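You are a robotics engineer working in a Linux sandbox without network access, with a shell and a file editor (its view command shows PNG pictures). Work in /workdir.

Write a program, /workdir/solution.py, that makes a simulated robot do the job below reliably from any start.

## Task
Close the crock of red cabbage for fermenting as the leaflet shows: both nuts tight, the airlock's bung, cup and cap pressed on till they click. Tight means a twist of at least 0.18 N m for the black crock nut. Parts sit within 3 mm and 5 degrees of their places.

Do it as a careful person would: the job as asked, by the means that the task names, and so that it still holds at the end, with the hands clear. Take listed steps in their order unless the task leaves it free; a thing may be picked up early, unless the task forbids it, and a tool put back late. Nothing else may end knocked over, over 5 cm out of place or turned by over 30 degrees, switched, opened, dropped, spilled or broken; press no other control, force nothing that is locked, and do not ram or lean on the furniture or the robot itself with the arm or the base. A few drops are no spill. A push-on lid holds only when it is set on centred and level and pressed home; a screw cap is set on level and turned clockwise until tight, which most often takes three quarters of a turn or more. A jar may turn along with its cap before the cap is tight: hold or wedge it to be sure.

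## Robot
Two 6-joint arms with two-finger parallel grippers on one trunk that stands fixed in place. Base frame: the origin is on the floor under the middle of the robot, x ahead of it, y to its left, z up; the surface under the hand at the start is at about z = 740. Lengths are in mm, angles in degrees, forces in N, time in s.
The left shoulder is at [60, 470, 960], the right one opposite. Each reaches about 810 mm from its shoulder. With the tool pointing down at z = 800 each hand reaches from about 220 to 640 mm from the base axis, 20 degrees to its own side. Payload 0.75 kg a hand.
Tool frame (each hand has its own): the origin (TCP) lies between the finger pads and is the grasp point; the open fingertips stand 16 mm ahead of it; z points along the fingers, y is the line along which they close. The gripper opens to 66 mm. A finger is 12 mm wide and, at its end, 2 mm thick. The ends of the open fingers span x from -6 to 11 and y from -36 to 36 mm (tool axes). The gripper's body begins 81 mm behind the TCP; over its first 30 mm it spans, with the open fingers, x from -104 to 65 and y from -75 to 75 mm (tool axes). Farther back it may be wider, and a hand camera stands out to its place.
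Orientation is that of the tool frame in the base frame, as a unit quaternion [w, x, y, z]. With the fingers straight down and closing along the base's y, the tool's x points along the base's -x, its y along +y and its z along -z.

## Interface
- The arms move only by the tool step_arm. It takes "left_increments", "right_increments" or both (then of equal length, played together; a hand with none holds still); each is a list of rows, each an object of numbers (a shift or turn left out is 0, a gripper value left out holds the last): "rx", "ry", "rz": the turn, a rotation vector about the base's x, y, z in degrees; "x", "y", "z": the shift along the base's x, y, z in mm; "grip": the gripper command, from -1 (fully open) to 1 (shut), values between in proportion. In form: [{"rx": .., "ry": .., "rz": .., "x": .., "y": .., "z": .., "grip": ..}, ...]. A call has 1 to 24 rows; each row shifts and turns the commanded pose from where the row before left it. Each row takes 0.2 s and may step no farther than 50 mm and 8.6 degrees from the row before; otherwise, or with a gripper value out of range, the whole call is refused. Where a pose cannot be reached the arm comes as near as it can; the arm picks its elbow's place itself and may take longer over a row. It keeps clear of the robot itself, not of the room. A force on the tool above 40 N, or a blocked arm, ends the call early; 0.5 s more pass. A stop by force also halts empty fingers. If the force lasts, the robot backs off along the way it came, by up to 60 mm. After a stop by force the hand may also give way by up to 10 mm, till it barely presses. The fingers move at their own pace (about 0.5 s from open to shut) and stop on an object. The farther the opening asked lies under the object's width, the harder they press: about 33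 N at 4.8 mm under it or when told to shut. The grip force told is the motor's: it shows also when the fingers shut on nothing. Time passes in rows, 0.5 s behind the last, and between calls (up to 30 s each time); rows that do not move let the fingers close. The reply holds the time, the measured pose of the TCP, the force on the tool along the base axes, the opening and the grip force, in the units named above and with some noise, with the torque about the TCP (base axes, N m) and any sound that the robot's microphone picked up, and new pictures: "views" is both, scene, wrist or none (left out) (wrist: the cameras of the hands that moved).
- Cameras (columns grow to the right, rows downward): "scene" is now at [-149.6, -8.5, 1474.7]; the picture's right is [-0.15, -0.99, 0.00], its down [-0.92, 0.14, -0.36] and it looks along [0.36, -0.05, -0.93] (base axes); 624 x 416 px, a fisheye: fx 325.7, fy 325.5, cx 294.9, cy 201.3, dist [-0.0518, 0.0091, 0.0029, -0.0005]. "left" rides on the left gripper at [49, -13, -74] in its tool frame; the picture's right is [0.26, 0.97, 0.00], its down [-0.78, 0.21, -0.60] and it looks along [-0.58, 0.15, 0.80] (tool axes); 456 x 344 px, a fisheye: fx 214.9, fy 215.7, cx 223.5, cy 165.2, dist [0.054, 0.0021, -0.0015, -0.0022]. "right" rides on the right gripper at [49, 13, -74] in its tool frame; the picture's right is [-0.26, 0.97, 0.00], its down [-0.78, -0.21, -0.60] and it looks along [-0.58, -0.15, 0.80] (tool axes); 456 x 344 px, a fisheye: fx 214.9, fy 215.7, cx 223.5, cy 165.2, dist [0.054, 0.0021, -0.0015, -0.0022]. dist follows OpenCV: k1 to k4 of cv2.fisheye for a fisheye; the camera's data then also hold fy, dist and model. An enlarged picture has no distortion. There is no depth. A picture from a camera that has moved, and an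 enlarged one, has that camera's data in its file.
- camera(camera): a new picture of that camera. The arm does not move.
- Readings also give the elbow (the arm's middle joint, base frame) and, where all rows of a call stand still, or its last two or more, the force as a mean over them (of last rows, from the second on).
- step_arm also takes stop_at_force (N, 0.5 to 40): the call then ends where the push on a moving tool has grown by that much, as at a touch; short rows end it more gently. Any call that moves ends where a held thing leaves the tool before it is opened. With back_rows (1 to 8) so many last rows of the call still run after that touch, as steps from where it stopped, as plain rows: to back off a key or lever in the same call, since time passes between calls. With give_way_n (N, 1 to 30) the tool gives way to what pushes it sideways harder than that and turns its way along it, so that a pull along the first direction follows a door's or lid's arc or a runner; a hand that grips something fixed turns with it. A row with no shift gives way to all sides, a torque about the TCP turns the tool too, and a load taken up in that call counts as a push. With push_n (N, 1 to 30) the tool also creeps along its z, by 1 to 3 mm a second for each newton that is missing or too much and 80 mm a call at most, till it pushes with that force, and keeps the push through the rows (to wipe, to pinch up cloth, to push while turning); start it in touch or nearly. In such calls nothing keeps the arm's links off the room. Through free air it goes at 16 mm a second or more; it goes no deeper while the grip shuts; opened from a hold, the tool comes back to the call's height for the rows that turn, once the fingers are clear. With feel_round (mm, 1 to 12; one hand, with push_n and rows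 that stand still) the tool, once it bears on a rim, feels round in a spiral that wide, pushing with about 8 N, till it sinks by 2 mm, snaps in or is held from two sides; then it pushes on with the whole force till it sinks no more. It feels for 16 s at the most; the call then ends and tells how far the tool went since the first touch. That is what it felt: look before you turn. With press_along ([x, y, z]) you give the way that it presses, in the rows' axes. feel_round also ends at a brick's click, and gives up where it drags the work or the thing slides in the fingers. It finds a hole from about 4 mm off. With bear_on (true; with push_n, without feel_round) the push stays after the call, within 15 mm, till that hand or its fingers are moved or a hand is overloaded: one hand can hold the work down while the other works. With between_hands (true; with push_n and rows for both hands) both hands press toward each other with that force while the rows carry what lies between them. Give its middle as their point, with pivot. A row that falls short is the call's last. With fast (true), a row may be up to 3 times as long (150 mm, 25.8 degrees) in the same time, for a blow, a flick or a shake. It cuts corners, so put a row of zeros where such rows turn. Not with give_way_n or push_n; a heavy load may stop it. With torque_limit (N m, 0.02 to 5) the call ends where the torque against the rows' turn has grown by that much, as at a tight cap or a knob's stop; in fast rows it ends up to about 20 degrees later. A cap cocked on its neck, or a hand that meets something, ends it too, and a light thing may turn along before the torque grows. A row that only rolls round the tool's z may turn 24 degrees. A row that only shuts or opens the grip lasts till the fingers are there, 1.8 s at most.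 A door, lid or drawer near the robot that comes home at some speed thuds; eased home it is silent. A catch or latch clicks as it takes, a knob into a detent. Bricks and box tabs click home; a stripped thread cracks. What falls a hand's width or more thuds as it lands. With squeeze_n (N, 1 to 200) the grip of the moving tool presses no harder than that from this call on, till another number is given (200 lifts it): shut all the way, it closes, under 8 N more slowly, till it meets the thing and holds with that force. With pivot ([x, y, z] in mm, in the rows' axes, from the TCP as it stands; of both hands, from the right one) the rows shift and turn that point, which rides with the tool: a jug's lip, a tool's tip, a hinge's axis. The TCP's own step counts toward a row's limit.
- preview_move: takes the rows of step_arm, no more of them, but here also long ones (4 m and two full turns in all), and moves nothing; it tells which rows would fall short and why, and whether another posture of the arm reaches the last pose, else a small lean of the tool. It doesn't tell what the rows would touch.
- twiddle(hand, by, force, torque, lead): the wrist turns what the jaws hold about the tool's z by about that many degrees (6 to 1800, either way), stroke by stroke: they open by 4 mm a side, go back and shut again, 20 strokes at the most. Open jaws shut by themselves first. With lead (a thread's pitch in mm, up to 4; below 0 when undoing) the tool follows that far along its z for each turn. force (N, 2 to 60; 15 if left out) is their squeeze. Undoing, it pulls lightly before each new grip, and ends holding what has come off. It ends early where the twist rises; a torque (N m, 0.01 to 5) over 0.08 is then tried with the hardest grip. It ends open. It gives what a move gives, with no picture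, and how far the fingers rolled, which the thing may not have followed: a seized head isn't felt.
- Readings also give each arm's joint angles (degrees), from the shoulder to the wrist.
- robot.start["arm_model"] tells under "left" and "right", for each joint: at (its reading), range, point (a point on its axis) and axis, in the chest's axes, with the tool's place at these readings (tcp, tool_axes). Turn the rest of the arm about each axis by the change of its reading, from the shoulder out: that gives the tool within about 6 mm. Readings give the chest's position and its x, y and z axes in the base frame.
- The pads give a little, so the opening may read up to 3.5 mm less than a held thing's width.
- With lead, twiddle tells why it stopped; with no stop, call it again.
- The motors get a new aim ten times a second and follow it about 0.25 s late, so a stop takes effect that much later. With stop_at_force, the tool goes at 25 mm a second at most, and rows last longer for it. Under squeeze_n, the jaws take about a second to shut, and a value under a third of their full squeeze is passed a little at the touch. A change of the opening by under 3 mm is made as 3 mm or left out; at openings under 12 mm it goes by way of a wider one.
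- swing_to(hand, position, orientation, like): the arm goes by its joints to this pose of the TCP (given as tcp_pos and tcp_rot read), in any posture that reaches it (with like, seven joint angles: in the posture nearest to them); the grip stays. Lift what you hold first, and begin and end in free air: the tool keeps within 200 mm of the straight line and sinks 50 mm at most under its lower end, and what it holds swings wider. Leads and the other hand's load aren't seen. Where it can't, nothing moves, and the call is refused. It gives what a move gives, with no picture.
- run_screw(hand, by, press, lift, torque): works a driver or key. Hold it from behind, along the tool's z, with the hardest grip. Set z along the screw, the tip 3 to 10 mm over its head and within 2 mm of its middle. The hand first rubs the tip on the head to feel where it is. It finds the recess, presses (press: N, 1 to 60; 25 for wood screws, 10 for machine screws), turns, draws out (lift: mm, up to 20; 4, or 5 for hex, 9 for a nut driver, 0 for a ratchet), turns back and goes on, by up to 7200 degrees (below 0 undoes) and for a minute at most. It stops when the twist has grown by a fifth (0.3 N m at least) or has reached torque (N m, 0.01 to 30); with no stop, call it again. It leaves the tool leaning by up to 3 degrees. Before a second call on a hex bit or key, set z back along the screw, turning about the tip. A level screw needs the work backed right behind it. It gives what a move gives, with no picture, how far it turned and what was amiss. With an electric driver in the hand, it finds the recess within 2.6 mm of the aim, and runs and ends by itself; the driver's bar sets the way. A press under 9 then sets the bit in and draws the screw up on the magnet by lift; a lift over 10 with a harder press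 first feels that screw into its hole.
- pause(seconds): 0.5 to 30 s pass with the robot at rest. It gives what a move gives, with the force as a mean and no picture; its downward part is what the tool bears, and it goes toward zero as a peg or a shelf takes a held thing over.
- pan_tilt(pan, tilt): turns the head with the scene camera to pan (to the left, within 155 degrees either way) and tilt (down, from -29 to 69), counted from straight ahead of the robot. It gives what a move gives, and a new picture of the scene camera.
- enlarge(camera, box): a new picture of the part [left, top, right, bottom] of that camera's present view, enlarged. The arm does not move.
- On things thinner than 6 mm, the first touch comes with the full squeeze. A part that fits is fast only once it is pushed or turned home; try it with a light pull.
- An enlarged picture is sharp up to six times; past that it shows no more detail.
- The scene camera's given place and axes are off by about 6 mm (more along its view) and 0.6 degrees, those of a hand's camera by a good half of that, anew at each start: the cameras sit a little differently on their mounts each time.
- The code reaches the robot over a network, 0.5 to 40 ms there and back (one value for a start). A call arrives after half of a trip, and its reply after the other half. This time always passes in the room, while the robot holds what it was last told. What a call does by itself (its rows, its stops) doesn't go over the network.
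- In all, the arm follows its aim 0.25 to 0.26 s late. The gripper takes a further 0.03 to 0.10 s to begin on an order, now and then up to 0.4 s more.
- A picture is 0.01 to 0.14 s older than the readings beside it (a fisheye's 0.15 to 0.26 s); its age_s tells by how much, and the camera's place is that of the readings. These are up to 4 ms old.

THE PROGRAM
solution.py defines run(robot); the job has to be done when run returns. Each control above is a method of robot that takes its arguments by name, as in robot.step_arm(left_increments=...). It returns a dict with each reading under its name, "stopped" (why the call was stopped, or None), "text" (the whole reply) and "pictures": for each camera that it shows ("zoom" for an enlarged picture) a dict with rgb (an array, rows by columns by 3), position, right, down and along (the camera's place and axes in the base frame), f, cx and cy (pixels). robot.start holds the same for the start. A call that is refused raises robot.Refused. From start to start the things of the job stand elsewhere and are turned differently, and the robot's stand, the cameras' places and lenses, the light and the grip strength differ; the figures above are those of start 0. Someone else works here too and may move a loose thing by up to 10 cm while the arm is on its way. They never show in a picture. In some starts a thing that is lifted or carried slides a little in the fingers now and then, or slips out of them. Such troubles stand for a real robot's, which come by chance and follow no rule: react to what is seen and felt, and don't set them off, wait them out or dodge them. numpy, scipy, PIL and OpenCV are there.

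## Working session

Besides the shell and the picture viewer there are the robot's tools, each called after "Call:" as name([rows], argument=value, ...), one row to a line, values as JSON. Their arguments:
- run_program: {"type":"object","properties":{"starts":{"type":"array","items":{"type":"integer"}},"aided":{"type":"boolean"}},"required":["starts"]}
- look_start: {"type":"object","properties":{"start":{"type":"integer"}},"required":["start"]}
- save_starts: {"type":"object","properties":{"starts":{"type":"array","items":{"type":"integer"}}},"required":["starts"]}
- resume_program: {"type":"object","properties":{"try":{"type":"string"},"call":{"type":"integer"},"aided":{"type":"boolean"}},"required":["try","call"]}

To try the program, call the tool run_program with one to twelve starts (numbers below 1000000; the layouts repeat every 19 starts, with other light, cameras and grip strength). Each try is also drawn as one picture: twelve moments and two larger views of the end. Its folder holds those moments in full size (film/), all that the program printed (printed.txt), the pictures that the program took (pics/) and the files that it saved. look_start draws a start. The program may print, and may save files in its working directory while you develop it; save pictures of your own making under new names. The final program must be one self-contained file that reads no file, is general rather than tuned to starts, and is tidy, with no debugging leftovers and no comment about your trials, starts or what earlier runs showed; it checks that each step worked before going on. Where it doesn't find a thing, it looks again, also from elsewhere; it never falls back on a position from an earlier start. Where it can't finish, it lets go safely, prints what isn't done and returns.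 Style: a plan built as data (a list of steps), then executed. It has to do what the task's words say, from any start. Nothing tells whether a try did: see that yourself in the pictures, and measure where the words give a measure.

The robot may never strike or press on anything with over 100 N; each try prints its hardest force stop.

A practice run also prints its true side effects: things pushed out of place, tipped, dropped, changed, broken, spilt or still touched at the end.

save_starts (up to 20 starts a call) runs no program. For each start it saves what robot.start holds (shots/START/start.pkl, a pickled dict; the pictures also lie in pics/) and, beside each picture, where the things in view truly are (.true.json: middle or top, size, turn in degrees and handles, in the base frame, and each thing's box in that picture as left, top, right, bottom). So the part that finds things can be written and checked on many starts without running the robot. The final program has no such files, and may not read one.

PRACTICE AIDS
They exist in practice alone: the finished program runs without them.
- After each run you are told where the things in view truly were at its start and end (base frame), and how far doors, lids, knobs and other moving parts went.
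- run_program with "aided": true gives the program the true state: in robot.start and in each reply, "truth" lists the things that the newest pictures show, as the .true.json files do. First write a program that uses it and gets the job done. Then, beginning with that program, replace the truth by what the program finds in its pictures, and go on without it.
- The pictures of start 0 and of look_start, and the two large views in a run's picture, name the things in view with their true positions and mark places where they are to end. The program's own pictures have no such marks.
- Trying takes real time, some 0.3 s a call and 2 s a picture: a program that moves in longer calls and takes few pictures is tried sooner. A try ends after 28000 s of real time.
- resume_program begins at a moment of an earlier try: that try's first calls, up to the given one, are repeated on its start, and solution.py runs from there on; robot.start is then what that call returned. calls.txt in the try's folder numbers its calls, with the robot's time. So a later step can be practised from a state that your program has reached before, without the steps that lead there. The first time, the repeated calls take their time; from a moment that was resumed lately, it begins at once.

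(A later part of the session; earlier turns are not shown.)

```bash
cd /workdir; ls runs/003_start0/pics; python3 - <<'EOF'
import pickle,json
import numpy as np
for s in range(5,19):
    st=pickle.load(open(f'/workdir/shots/{s}/start.pkl','rb'))
    T={}
    for c in ('scene','left','right'):
        for t in json.load(open(f'/workdir/shots/{s}/pics/000_{c}.true.json'))['things']:
            T[(t['name'],tuple(t.get('centre',[])))]=t
    print('---',s,st['left_tcp_pos'],st['right_tcp_pos'],st['head pan, tilt'])
    print('; '.join(f"{t['name'].split()[-1]} {[int(v) for v in t['centre']]} {int(t['yaw'])} {t['tilt'] or ''}" if 'size' in t else str(t) for t in T.values()))
EOF
```

```text
000_left.json
000_left.png
000_right.json
000_right.png
000_scene.json
000_scene.png
002_scene.json
002_scene.png
003_zoom.json
003_zoom.png
004_zoom.json
004_zoom.png
005_zoom.json
005_zoom.png
006_zoom.json
006_zoom.png
007_zoom.json
007_zoom.png
008_zoom.json
008_zoom.png
009_zoom.json
009_zoom.png
010_zoom.json
010_zoom.png
011_zoom.json
011_zoom.png
012_zoom.json
012_zoom.png
013_zoom.json
013_zoom.png
--- 5 [340.3, 98.7, 983.6] [426.3, -285.7, 1044.7] [-1.7, 32.1]
crock [532, -47, 806] -88 ; press [392, 229, 761] 176 ; weight [369, 104, 752] -6 ; gasket [558, 202, 744] -90 ; lid [555, -276, 754] -3 ; float [411, -259, 759] 10 ; nut [383, -27, 749] -167 ; nut [445, 127, 749] -118 ; bung [322, 0, 752] 175 ; cup [329, -192, 764] -120 96; cap [345, -329, 750] -44 ; holder [371, -180, 750] -74 ; leaflet [729, -30, 943] -90 ; {'name': 'light switch rocker', 'centre': [834.0, -250.0, 1193.0], 'handles': [[834.0, -250.0, 1173.0]], 'moves': 'turns', 'axis': [0.0, -1.0, 0.0], 'pivot': [835.0, -250.0, 1193.0], 'now': 7.0, 'shut_open': [-7.0, 7.0]}
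--- 6 [311.8, 168.8, 1110.5] [338.0, -104.6, 1028.8] [-13.4, 68.8]
crock [473, 79, 806] -92 ; press [342, 331, 761] -88 ; weight [329, 195, 752] -45 ; gasket [519, 290, 744] -95 ; lid [497, -151, 754] -7 ; float [349, -213, 759] -175 ; nut [340, 115, 749] -4 ; nut [265, -9, 749] 102 ; bung [330, 30, 752] -169 ; cup [315, -145, 776] -67 ; cap [282, -221, 750] 83 ; holder [315, -145, 750] -67 ; leaflet [678, 77, 943] -89 
--- 7 [338.3, 104.8, 1029.4] [319.0, -154.5, 1065.6] [25.5, 32.6]
crock [525, 20, 806] -90 ; press [376, 275, 761] -85 ; weight [380, 93, 752] -82 ; gasket [547, 261, 744] 90 ; lid [542, -216, 754] 1 ; float [408, -61, 759] 178 ; nut [293, 174, 749] -82 ; nut [403, 159, 749] 155 ; bung [374, 12, 752] 138 ; cup [383, -134, 776] -90 ; cap [342, -241, 750] -128 ; holder [383, -134, 750] -90 ; leaflet [746, 16, 943] -92 
--- 8 [269.0, 109.4, 1063.0] [337.3, -106.6, 1029.8] [17.2, 54.3]
crock [516, 117, 806] -85 ; press [398, 383, 761] -98 ; weight [353, 236, 752] -16 ; gasket [558, 352, 744] -90 ; lid [550, -108, 754] -1 ; float [307, 42, 759] 76 ; nut [362, 55, 749] 83 ; nut [360, 122, 749] 60 ; bung [385, -117, 752] 15 ; cup [315, -18, 764] -175 96; cap [344, -193, 750] 78 ; holder [360, -21, 750] -73 
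--- 9 [366.3, 309.6, 1058.3] [349.5, -54.8, 1022.2] [25.8, 32.4]
crock [469, 182, 806] 82 ; press [326, 436, 761] 176 ; weight [301, 319, 752] 2 ; gasket [495, 413, 744] -93 ; lid [490, -68, 754] -5 ; float [280, -91, 759] -55 ; nut [276, 117, 749] -105 ; nut [303, -38, 749] -93 ; bung [337, 128, 752] -60 ; cup [298, 217, 760] 120 85; cap [318, -148, 750] 97 ; holder [310, 25, 750] -90 ; leaflet [687, 177, 943] -92 
--- 10 [333.1, 120.7, 983.5] [371.6, -191.5, 1030.7] [-19.7, 68.8]
crock [525, 70, 806] -90 ; press [401, 327, 761] -90 ; weight [390, 135, 752] 18 ; gasket [558, 302, 744] -90 ; lid [539, -171, 754] -3 ; float [339, 56, 759] -28 ; nut [397, 218, 749] 72 ; nut [324, 230, 749] 89 ; bung [358, -10, 752] 147 ; cup [301, -119, 761] -138 102; cap [359, -227, 750] -139 ; holder [349, -117, 750] -102 ; leaflet [730, 71, 943] -92 
--- 11 [286.9, 43.7, 1037.8] [339.5, -244.6, 1108.3] [-20.8, 39.2]
crock [529, -25, 806] -95 ; press [369, 197, 761] 56 ; weight [375, 72, 752] -92 ; gasket [561, 204, 744] -92 ; lid [542, -273, 754] -5 ; float [312, -174, 759] -60 ; nut [383, -210, 749] -94 ; nut [336, 3, 749] 122 ; bung [369, -65, 752] 177 ; cup [373, -147, 776] -76 ; cap [378, -310, 750] 12 ; holder [373, -147, 750] -76 
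--- 12 [338.1, 105.4, 984.1] [439.5, -329.1, 1050.6] [-0.6, 40.1]
crock [575, -30, 806] -90 ; press [429, 231, 761] -47 ; weight [406, 80, 752] -99 ; gasket [608, 202, 744] -90 ; lid [598, -247, 754] -9 ; float [428, -75, 759] 51 ; nut [497, 106, 749] -3 ; nut [429, 5, 749] 139 ; bung [372, -98, 752] -177 ; cup [404, -162, 776] -85 ; cap [431, -320, 750] 27 ; holder [404, -162, 750] -85 
--- 13 [347.5, 232.6, 1051.1] [349.6, -53.0, 982.9] [15.9, 62.9]
crock [474, 141, 806] -93 ; press [344, 382, 761] -90 ; weight [335, 254, 752] -83 ; gasket [504, 355, 744] 94 ; lid [502, -134, 754] 0 ; float [276, -72, 759] 37 ; nut [338, 163, 749] -70 ; nut [269, 257, 749] 63 ; bung [348, 110, 752] -93 ; cup [324, 11, 776] -91 ; cap [316, -154, 750] -6 ; holder [324, 11, 750] -91 ; leaflet [685, 123, 943] -92 
--- 14 [362.7, 289.1, 1029.1] [352.1, -32.6, 982.4] [36.2, 46.7]
crock [480, 145, 806] -90 ; press [292, 427, 761] 167 ; weight [325, 307, 752] -170 ; gasket [483, 378, 744] -20 ; lid [500, -73, 754] 4 ; float [275, -111, 759] 36 ; nut [307, 153, 749] 103 ; nut [349, 225, 749] 68 ; bung [278, 78, 752] -99 ; cup [284, -6, 775] -152 4; cap [331, -108, 750] 175 ; holder [316, 2, 750] -98 ; leaflet [679, 170, 943] -90 
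--- 15 [337.8, 105.4, 1033.2] [377.5, -180.2, 1012.9] [-5.7, 55.8]
crock [508, 39, 806] 103 ; press [372, 269, 761] -85 ; weight [356, 140, 752] 97 ; gasket [550, 256, 744] -92 ; lid [511, -208, 754] -1 ; float [307, -63, 759] -28 ; nut [370, 58, 749] 89 ; nut [305, 45, 749] 86 ; bung [371, -48, 752] 25 ; cup [343, -166, 760] 45 85; cap [348, -300, 750] -116 ; holder [360, -122, 750] -89 ; leaflet [729, 20, 943] -90 
--- 16 [332.2, 123.2, 1023.7] [383.0, -167.6, 984.6] [-17.5, 53.5]
crock [483, 53, 806] -91 ; press [346, 326, 761] -2 ; weight [331, 199, 752] -101 ; gasket [508, 302, 744] -90 ; lid [497, -149, 754] 0 ; float [433, -274, 759] 102 ; nut [324, -1, 749] 157 ; nut [265, 18, 749] 171 ; bung [327, -137, 752] -90 ; cup [311, 98, 760] -84 85; cap [297, -199, 750] -101 ; holder [310, -75, 750] -90 ; leaflet [694, 76, 943] -89 
--- 17 [383.6, 166.7, 983.8] [336.3, -109.9, 983.7] [-18.2, 39.6]
crock [477, 95, 806] -89 ; press [346, 312, 761] -101 ; weight [321, 139, 752] -16 ; gasket [521, 307, 744] -100 ; lid [514, -171, 754] 5 ; float [448, -42, 759] -178 ; nut [318, 67, 749] -62 ; nut [265, 74, 749] 177 ; bung [315, -10, 752] -105 ; cup [308, -94, 776] -70 ; cap [345, -202, 750] -125 ; holder [308, -94, 750] -70 ; leaflet [685, 64, 943] -89 
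--- 18 [340.2, 98.7, 1021.3] [418.5, -256.7, 1026.0] [-16.1, 42.2]
crock [522, 6, 806] -89 ; press [368, 311, 761] 119 ; weight [327, 156, 752] 173 ; gasket [558, 252, 744] -90 ; lid [547, -226, 754] 2 ; float [391, -197, 759] -87 ; nut [359, 90, 749] 173 ; nut [325, 17, 749] -82 ; bung [400, -42, 752] 111 ; cup [318, -56, 760] -143 85; cap [342, -270, 750] 166 ; holder [360, -125, 750] -90 ; leaflet [732, 17, 943] -88 ; {'name': 'light switch rocker', 'centre': [834.0, -200.0, 1193.0], 'handles': [[834.0, -200.0, 1173.0]], 'moves': 'turns', 'axis': [0.0, -1.0, 0.0], 'pivot': [835.0, -200.0, 1193.0], 'now': 7.0, 'shut_open': [-7.0, 7.0]}
```

View /workdir/runs/003_start0/pics/002_zoom.png

```text
The path /workdir/runs/003_start0/pics/002_zoom.png does not exist. Please provide a valid path.
```

View /workdir/runs/003_start0/pics/003_zoom.png

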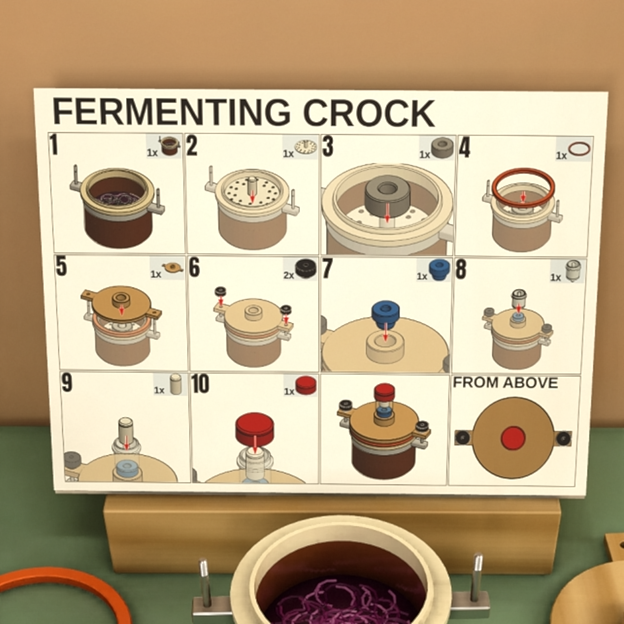

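View /workdir/runs/003_start0/pics/002_scene.png

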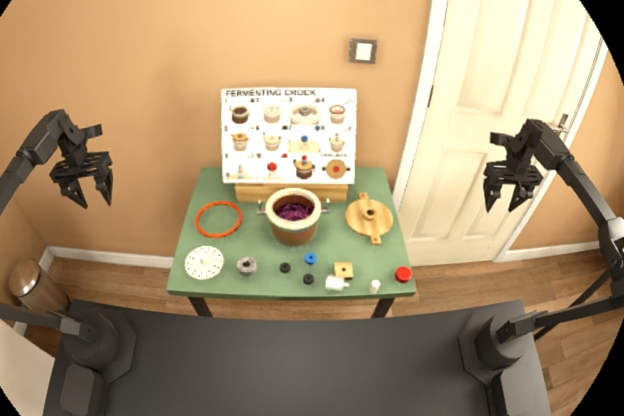

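```bash
cd /workdir; mkdir -p tmp; python3 - <<'EOF'
from PIL import Image
d='runs/003_start0/pics/'
def mont(ids,cols,out):
    ims=[Image.open(d+f'{i:03d}_zoom.png') for i in ids]
    W=Image.new('RGB',(624*cols,624*((len(ims)+cols-1)//cols)))
    for k,im in enumerate(ims): W.paste(im,(624*(k%cols),624*(k//cols)))
    W.save(out)
mont([4,5,6,7],2,'tmp/a.png'); mont([8,9,10,11,12,13],3,'tmp/b.png')
EOF
```

```text
(no output)
```

View /workdir/tmp/a.png

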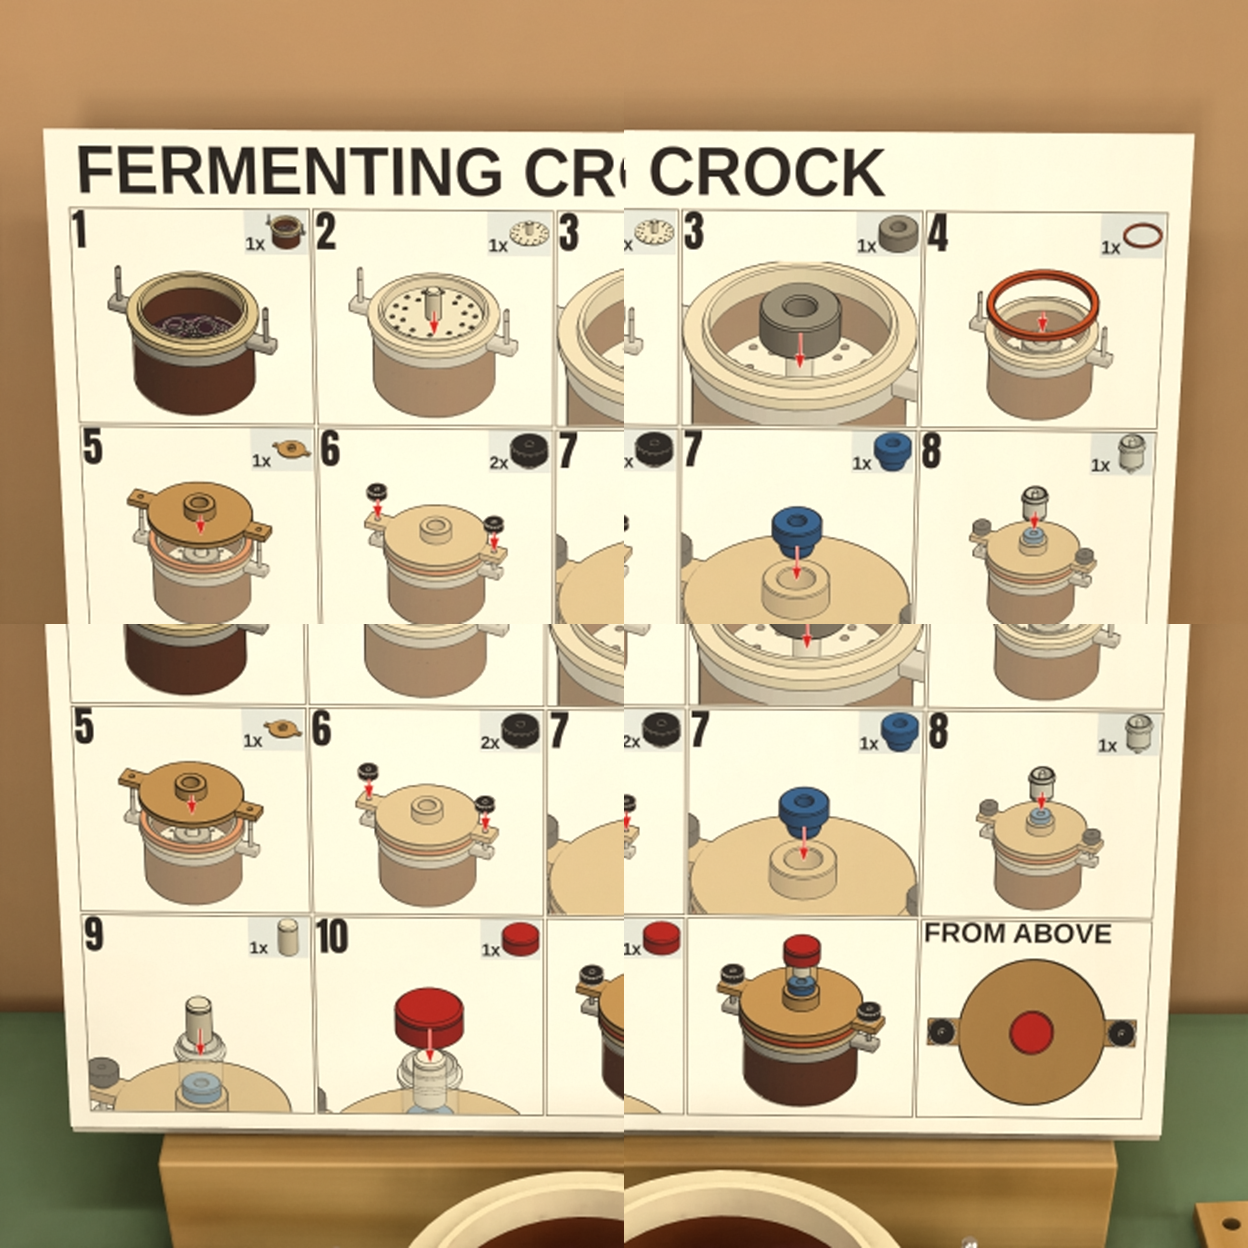

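View /workdir/tmp/b.png

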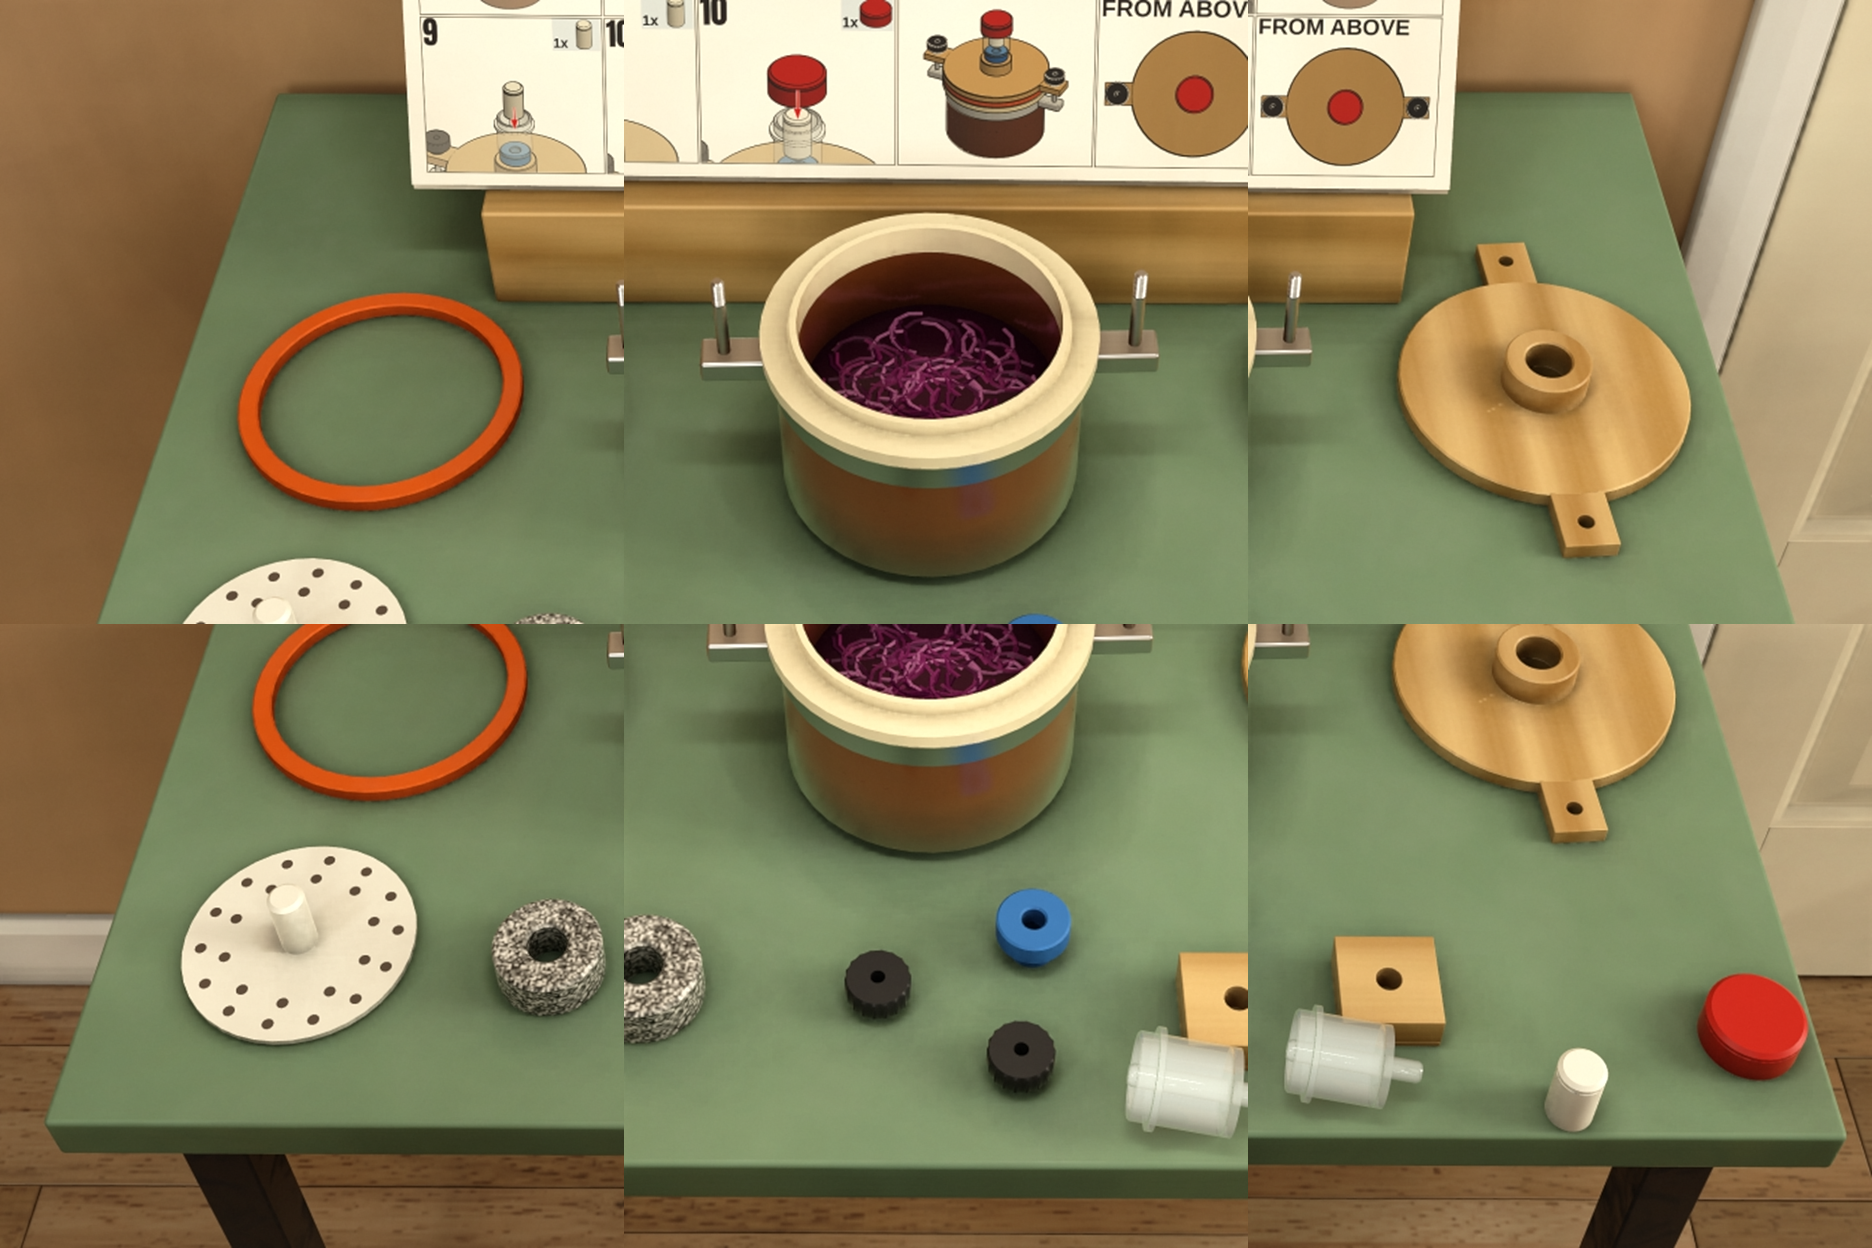

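```bash
cd /workdir; python3 - <<'EOF'
import pickle,json
import numpy as np
from PIL import Image
W=Image.new('RGB',(5*330,4*260))
for s in range(19):
    st=pickle.load(open(f'/workdir/shots/{s}/start.pkl','rb'))
    p=st['pictures']['scene']
    T=json.load(open(f'/workdir/shots/{s}/pics/000_scene.true.json'))['things']
    c=[t for t in T if 'cabbage crock' in t['name']][0]
    b=c['box'];u,v=(b[0]+b[2])//2,(b[1]+b[3])//2
    W.paste(Image.fromarray(p['rgb']).crop((u-165,v-130,u+165,v+130)),(330*(s%5),260*(s//5)))
    x,y,_=c['centre']; a=np.radians(c['yaw']); d=np.array([np.cos(a),np.sin(a)])*95
    D=lambda q:(int(np.hypot(q[0]-60,q[1]-470)),int(np.hypot(q[0]-60,q[1]+470)))
    lid=[t for t in T if 'lid' in t['name']][0]['centre']
    print(s,'crock',D((x,y)),'studs',D(np.array([x,y])+d),D(np.array([x,y])-d),'lid',D(lid), p['rgb'].shape,p['f'],p['cx'],p['cy'],st['pictures']['left']['f'],st['pictures']['left']['cx'],st['pictures']['right']['f'])
W.save('tmp/a.png')
EOF
```

```text
0 crock (649, 666) studs (722, 604) (584, 736) lid (862, 560) (416, 624, 3) 325.7 294.9 201.3 214.9 223.5 214.9
1 crock (633, 694) studs (694, 620) (582, 772) lid (819, 557) (416, 624, 3) 325.7 294.9 201.3 214.9 223.5 214.9
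2 crock (589, 844) studs (633, 767) (557, 925) lid (780, 676) (416, 624, 3) 325.7 294.9 201.3 214.9 223.5 214.9
3 crock (576, 681) studs (645, 608) (515, 758) lid (772, 551) (416, 624, 3) 325.7 294.9 201.3 214.9 223.5 214.9
4 crock (637, 745) studs (697, 675) (587, 819) lid (819, 620) (416, 624, 3) 325.7 294.9 201.3 214.9 223.5 214.9
5 crock (700, 633) studs (774, 577) (630, 698) lid (895, 531) (416, 624, 3) 325.7 294.9 201.3 214.9 223.5 214.9
6 crock (568, 687) studs (635, 611) (510, 766) lid (759, 541) (416, 624, 3) 325.7 294.9 201.3 214.9 223.5 214.9
7 crock (647, 675) studs (716, 610) (585, 747) lid (838, 544) (416, 624, 3) 325.7 294.9 201.3 214.9 223.5 214.9
8 crock (576, 743) studs (644, 676) (516, 815) lid (757, 609) (416, 624, 3) 325.7 294.9 201.3 214.9 223.5 214.9
9 crock (500, 769) studs (464, 857) (550, 684) lid (688, 588) (416, 624, 3) 325.7 294.9 201.3 214.9 223.5 214.9
10 crock (613, 712) studs (679, 643) (556, 787) lid (800, 564) (416, 624, 3) 325.7 294.9 201.3 214.9 223.5 214.9
11 crock (681, 646) studs (748, 578) (622, 720) lid (885, 520) (416, 624, 3) 325.7 294.9 201.3 214.9 223.5 214.9
12 crock (717, 677) studs (786, 619) (655, 742) lid (896, 582) (416, 624, 3) 325.7 294.9 201.3 214.9 223.5 214.9
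13 crock (528, 738) studs (589, 658) (479, 820) lid (748, 555) (416, 624, 3) 325.7 294.9 201.3 214.9 223.5 214.9
14 crock (531, 744) studs (593, 668) (478, 824) lid (698, 592) (416, 624, 3) 325.7 294.9 201.3 214.9 223.5 214.9
15 crock (621, 678) studs (544, 737) (703, 627) lid (814, 521) (416, 624, 3) 325.7 294.9 201.3 214.9 223.5 214.9
16 crock (593, 672) studs (663, 600) (532, 749) lid (757, 542) (416, 624, 3) 325.7 294.9 201.3 214.9 223.5 214.9
17 crock (560, 702) studs (629, 629) (500, 779) lid (785, 543) (416, 624, 3) 325.7 294.9 201.3 214.9 223.5 214.9
18 crock (654, 663) studs (726, 600) (589, 733) lid (849, 544) (416, 624, 3) 325.7 294.9 201.3 214.9 223.5 214.9
```

View /workdir/tmp/a.png

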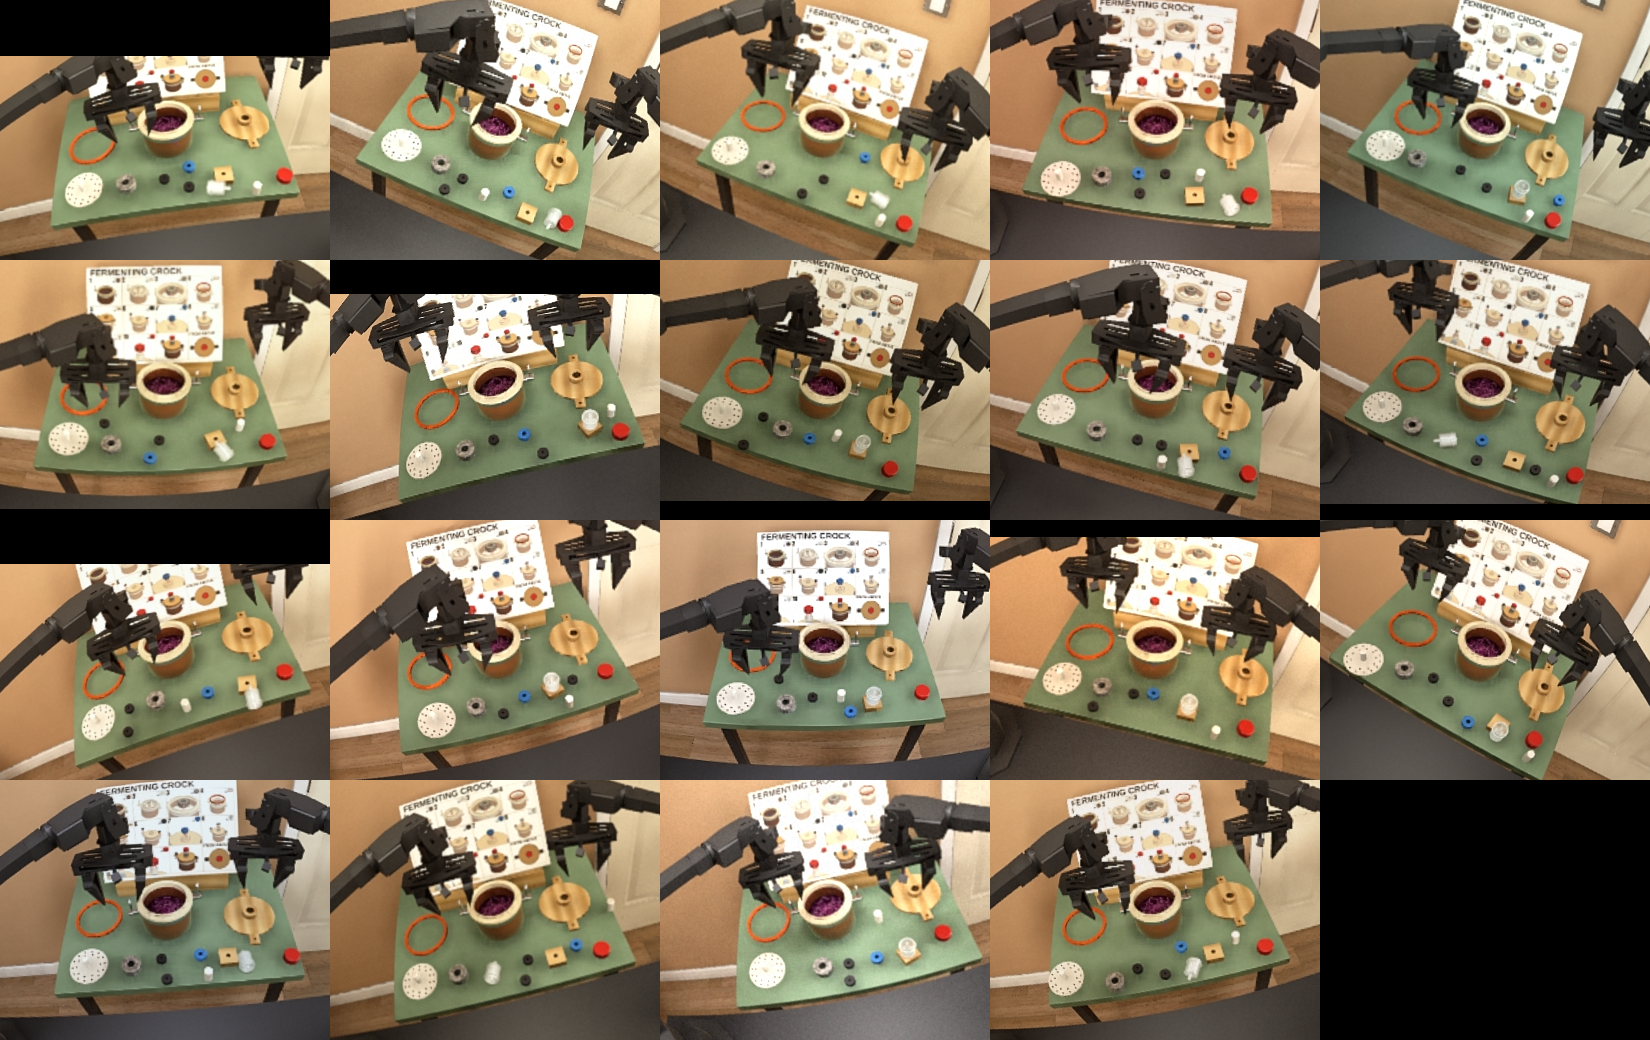

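```bash
cd /workdir; cat > solution.py <<'EOF'
import numpy as np, pickle, time
from scipy.spatial.transform import Rotation as Ro
def Rq(q): return Ro.from_quat([q[1],q[2],q[3],q[0]]).as_matrix()
def tool(az,tilt):
    return Ro.from_euler('z',az,degrees=True).as_matrix()@Ro.from_euler('y',-tilt,degrees=True).as_matrix()@np.diag([-1.,1,-1])
def run(robot):
    S={'r':robot.start}
    cmd={h:[np.array(robot.start[h+'_tcp_pos']),Rq(robot.start[h+'_tcp_rot'])] for h in('left','right')}
    def rep(h,tag):
        r=S['r'];p=np.array(r[h+'_tcp_pos']);R=Rq(r[h+'_tcp_rot'])
        print(tag,'t',r['t'],'p',p,'err',np.round(p-cmd[h][0],1),'rot',np.round(Ro.from_matrix(R@cmd[h][1].T).as_rotvec(degrees=True),1),'F',r[h+'_force'],'q',r[h+'_joint angles'],r['stopped'])
    def go(h,p,R=None,hold=0,**k):
        p=np.array(p,float);R=cmd[h][1] if R is None else R
        d=p-cmd[h][0];w=Ro.from_matrix(R@cmd[h][1].T).as_rotvec(degrees=True)
        n=max(1,int(np.ceil(max(np.linalg.norm(d)/35,np.linalg.norm(w)/8))))
        rows=[dict(zip(('x','y','z','rx','ry','rz'),map(float,np.r_[d,w]/n)))]*n+[{'x':0}]*hold
        S['r']=getattr(robot,'step_arm')(**{h+'_increments':rows},**k)
        cmd[h]=[p,R]
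    t0=time.time()
    go('right',[300,-400,1050]);rep('right','R')
    h='left'
    go(h,[400,200,950],tool(-40,30));rep(h,'go')
    for i in range(3):
        go(h,cmd[h][0]);rep(h,'zero')
    S['r']=robot.pause(seconds=2);rep(h,'pause')
    for ax in range(3):
        for s in (1,-1):
            for i in range(6):
                go(h,cmd[h][0]+s*np.eye(3)[ax]*1.5);rep(h,f'ax{ax} {s}')
    for i in range(4):
        go(h,cmd[h][0]+[0,0,-10]);rep(h,'down')
    for i in range(4):
        go(h,cmd[h][0]+[0,0,10]);rep(h,'up')
    print('real',time.time()-t0)
    print(S['r']['text'])
    print(robot.preview_move(left_increments=[{'x':300,'y':-200}]))
    go(h,[380,80,1050],tool(-90,90));rep(h,'side')
    go('right',[380,-100,1050],tool(0,0));rep('right','R')
    r=robot.pan_tilt(pan=0,tilt=40)
    t0=time.time()
    robot.enlarge(camera='scene',box=[200,120,400,320])
    r=robot.camera(camera='left')
    r=robot.enlarge(camera='left',box=[100,50,350,300])
    r=robot.enlarge(camera='left',box=[0,0,456,344])
    r=robot.enlarge(camera='left',box=[200,150,260,190])
    print('real',time.time()-t0,r['text'],r['pictures']['zoom']['rgb'].shape,{k:v for k,v in r['pictures']['zoom'].items() if k!='rgb'},r.keys())
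EOF
```

```text
(no output)
```

Call:
run_program(starts=[0], aided=true)

```text
start 0: the program ran to its end; ended at 48 s after 59 calls; force stops 0; side effects: none; picture: runs/004_start0/film.png
truly, at the start (base frame, mm): red cabbage crock middle [521.0, 12.0, 806.0], turned -88.0 degrees; cabbage press middle [389.0, 269.0, 761.0], turned 71.0 degrees; crock weight middle [375.0, 140.0, 752.0], turned 174.0 degrees; crock gasket middle [558.0, 252.0, 744.0], turned -90.0 degrees; crock lid middle [566.0, -229.0, 754.0], turned 4.0 degrees; airlock float middle [303.0, -204.0, 759.0], turned 47.0 degrees; black crock nut middle [372.0, 35.0, 749.0], turned -126.0 degrees; black crock nut middle [336.0, -29.0, 749.0], turned 49.0 degrees; airlock bung middle [400.0, -36.0, 752.0], turned 125.0 degrees; airlock cup middle [317.0, -104.0, 760.0], turned -44.0 degrees; airlock cap middle [342.0, -296.0, 750.0], turned 82.0 degrees; airlock holder middle [360.0, -125.0, 750.0], turned -90.0 degrees; fermenting crock leaflet middle [748.0, 29.0, 943.0], turned -91.0 degrees
truly, at the end (base frame, mm): red cabbage crock middle [521.0, 12.0, 806.0], turned -88.0 degrees; cabbage press middle [389.0, 269.0, 761.0], turned 71.0 degrees; crock weight middle [375.0, 140.0, 752.0], turned 174.0 degrees; crock gasket middle [558.0, 252.0, 744.0], turned -90.0 degrees; crock lid middle [566.0, -229.0, 754.0], turned 4.0 degrees; airlock float middle [303.0, -204.0, 759.0], turned 47.0 degrees; black crock nut middle [372.0, 35.0, 749.0], turned -126.0 degrees; black crock nut middle [336.0, -29.0, 749.0], turned 49.0 degrees; airlock bung middle [400.0, -36.0, 752.0], turned 125.0 degrees; airlock cup middle [317.0, -104.0, 760.0], turned -44.0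 degrees; airlock cap middle [342.0, -296.0, 750.0], turned 82.0 degrees; airlock holder middle [360.0, -125.0, 750.0], turned -90.0 degrees; fermenting crock leaflet middle [748.0, 29.0, 943.0], turned -91.0 degrees
lt': 0, 'foot_top_z': [740.0, 873.0]}, {'name': 'cabbage press', 'centre': [389.0, 269.0, 761.0], 'size': [116.0, 116.0, 42.0], 'yaw': 71.0, 'tilt': 0, 'foot_top_z': [740.0, 782.0]}, {'name': 'crock weight', 'centre': [375.0, 140.0, 752.0], 'size': [54.0, 54.0, 24.0], 'yaw': 174.0, 'tilt': 0, 'foot_top_z': [740.0, 764.0]}, {'name': 'crock gasket', 'centre': [558.0, 252.0, 744.0], 'size': [154.0, 154.0, 9.0], 'yaw': -90.0, 'tilt': 0, 'foot_top_z': [740.0, 749.0]}, {'name': 'crock lid', 'centre': [566.0, -229.0, 754.0], 'size': [220.0, 156.0, 28.0], 'yaw': 4.0, 'tilt': 0, 'foot_top_z': [740.0, 768.0]}, {'name': 'airlock float', 'centre': [303.0, -204.0, 759.0], 'size': [22.0, 22.0, 38.0], 'yaw': 47.0, 'tilt': 0, 'foot_top_z': [740.0, 778.0]}, {'name': 'black crock nut', 'centre': [372.0, 35.0, 749.0], 'size': [30.0, 30.0, 18.0], 'yaw': -126.0, 'tilt': 0, 'foot_top_z': [740.0, 758.0]}, {'name': 'black crock nut', 'centre': [336.0, -29.0, 749.0], 'size': [30.0, 30.0, 18.0], 'yaw': 49.0, 'tilt': 0, 'foot_top_z': [740.0, 758.0]}, {'name': 'airlock bung', 'centre': [400.0, -36.0, 752.0], 'size': [34.0, 34.0, 24.0], 'yaw': 125.0, 'tilt': 0, 'foot_top_z': [740.0, 764.0]}, {'name': 'airlock cup', 'centre': [317.0, -104.0, 760.0], 'size': [44.0, 44.0, 62.0], 'yaw': -44.0, 'tilt': 85, 'foot_top_z': [733.0, 787.0]}, {'name': 'airlock cap', 'centre': [342.0, -296.0, 750.0], 'size': [46.0, 46.0, 21.0], 'yaw': 82.0, 'tilt': 0, 'foot_top_z': [740.0, 761.0]}, {'name': 'airlock holder', 'centre': [360.0, -125.0, 750.0], 'size': [48.0, 48.0, 21.0], 'yaw': -90.0, 'tilt': 0, 'foot_top_z':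 [740.0, 761.0]}, {'name': 'fermenting crock leaflet', 'centre': [748.0, 29.0, 943.0], 'size': [420.0, 193.0, 265.0], 'yaw': -91.0, 'tilt': 0, 'foot_top_z': [810.0, 1075.0]}], 'pictures': {}}
side t 43.6 p [ 379.3   81.5 1052.4] err [-0.7  1.5  2.4] rot [ 0.3  0.9 -0.8] F [-5.8, 3.0, 0.7] q [30.4, 14.8, 0.0, 112.3, 108.5, 66.5, -130.0] None
R t 46.0 p [ 379.5 -102.4 1050.8] err [-0.5 -2.4  0.8] rot [-0.1 -0.1  0.2] F [-8.4, -10.2, -5.6] q [49.0, 27.5, 0.0, 52.5, -0.1, 100.0, 48.7] None
real 4.476771593093872 7.53 times; it has an f, cx and cy of its own (456, 456, 3) {'position': array([ 367.1,  155.2, 1004.2]), 'right': array([ 0.9628, -0.0182, -0.2694]), 'down': array([0.2274, 0.5927, 0.7727]), 'along': array([ 0.1457, -0.8052,  0.5748]), 'f': 1617.6, 'cx': 177.9, 'cy': 191.0, 'age_s': 0.175} dict_keys(['stopped', 'text', '7.53 times; it has an f, cx and cy of its own', 'truth', 'pictures'])
```

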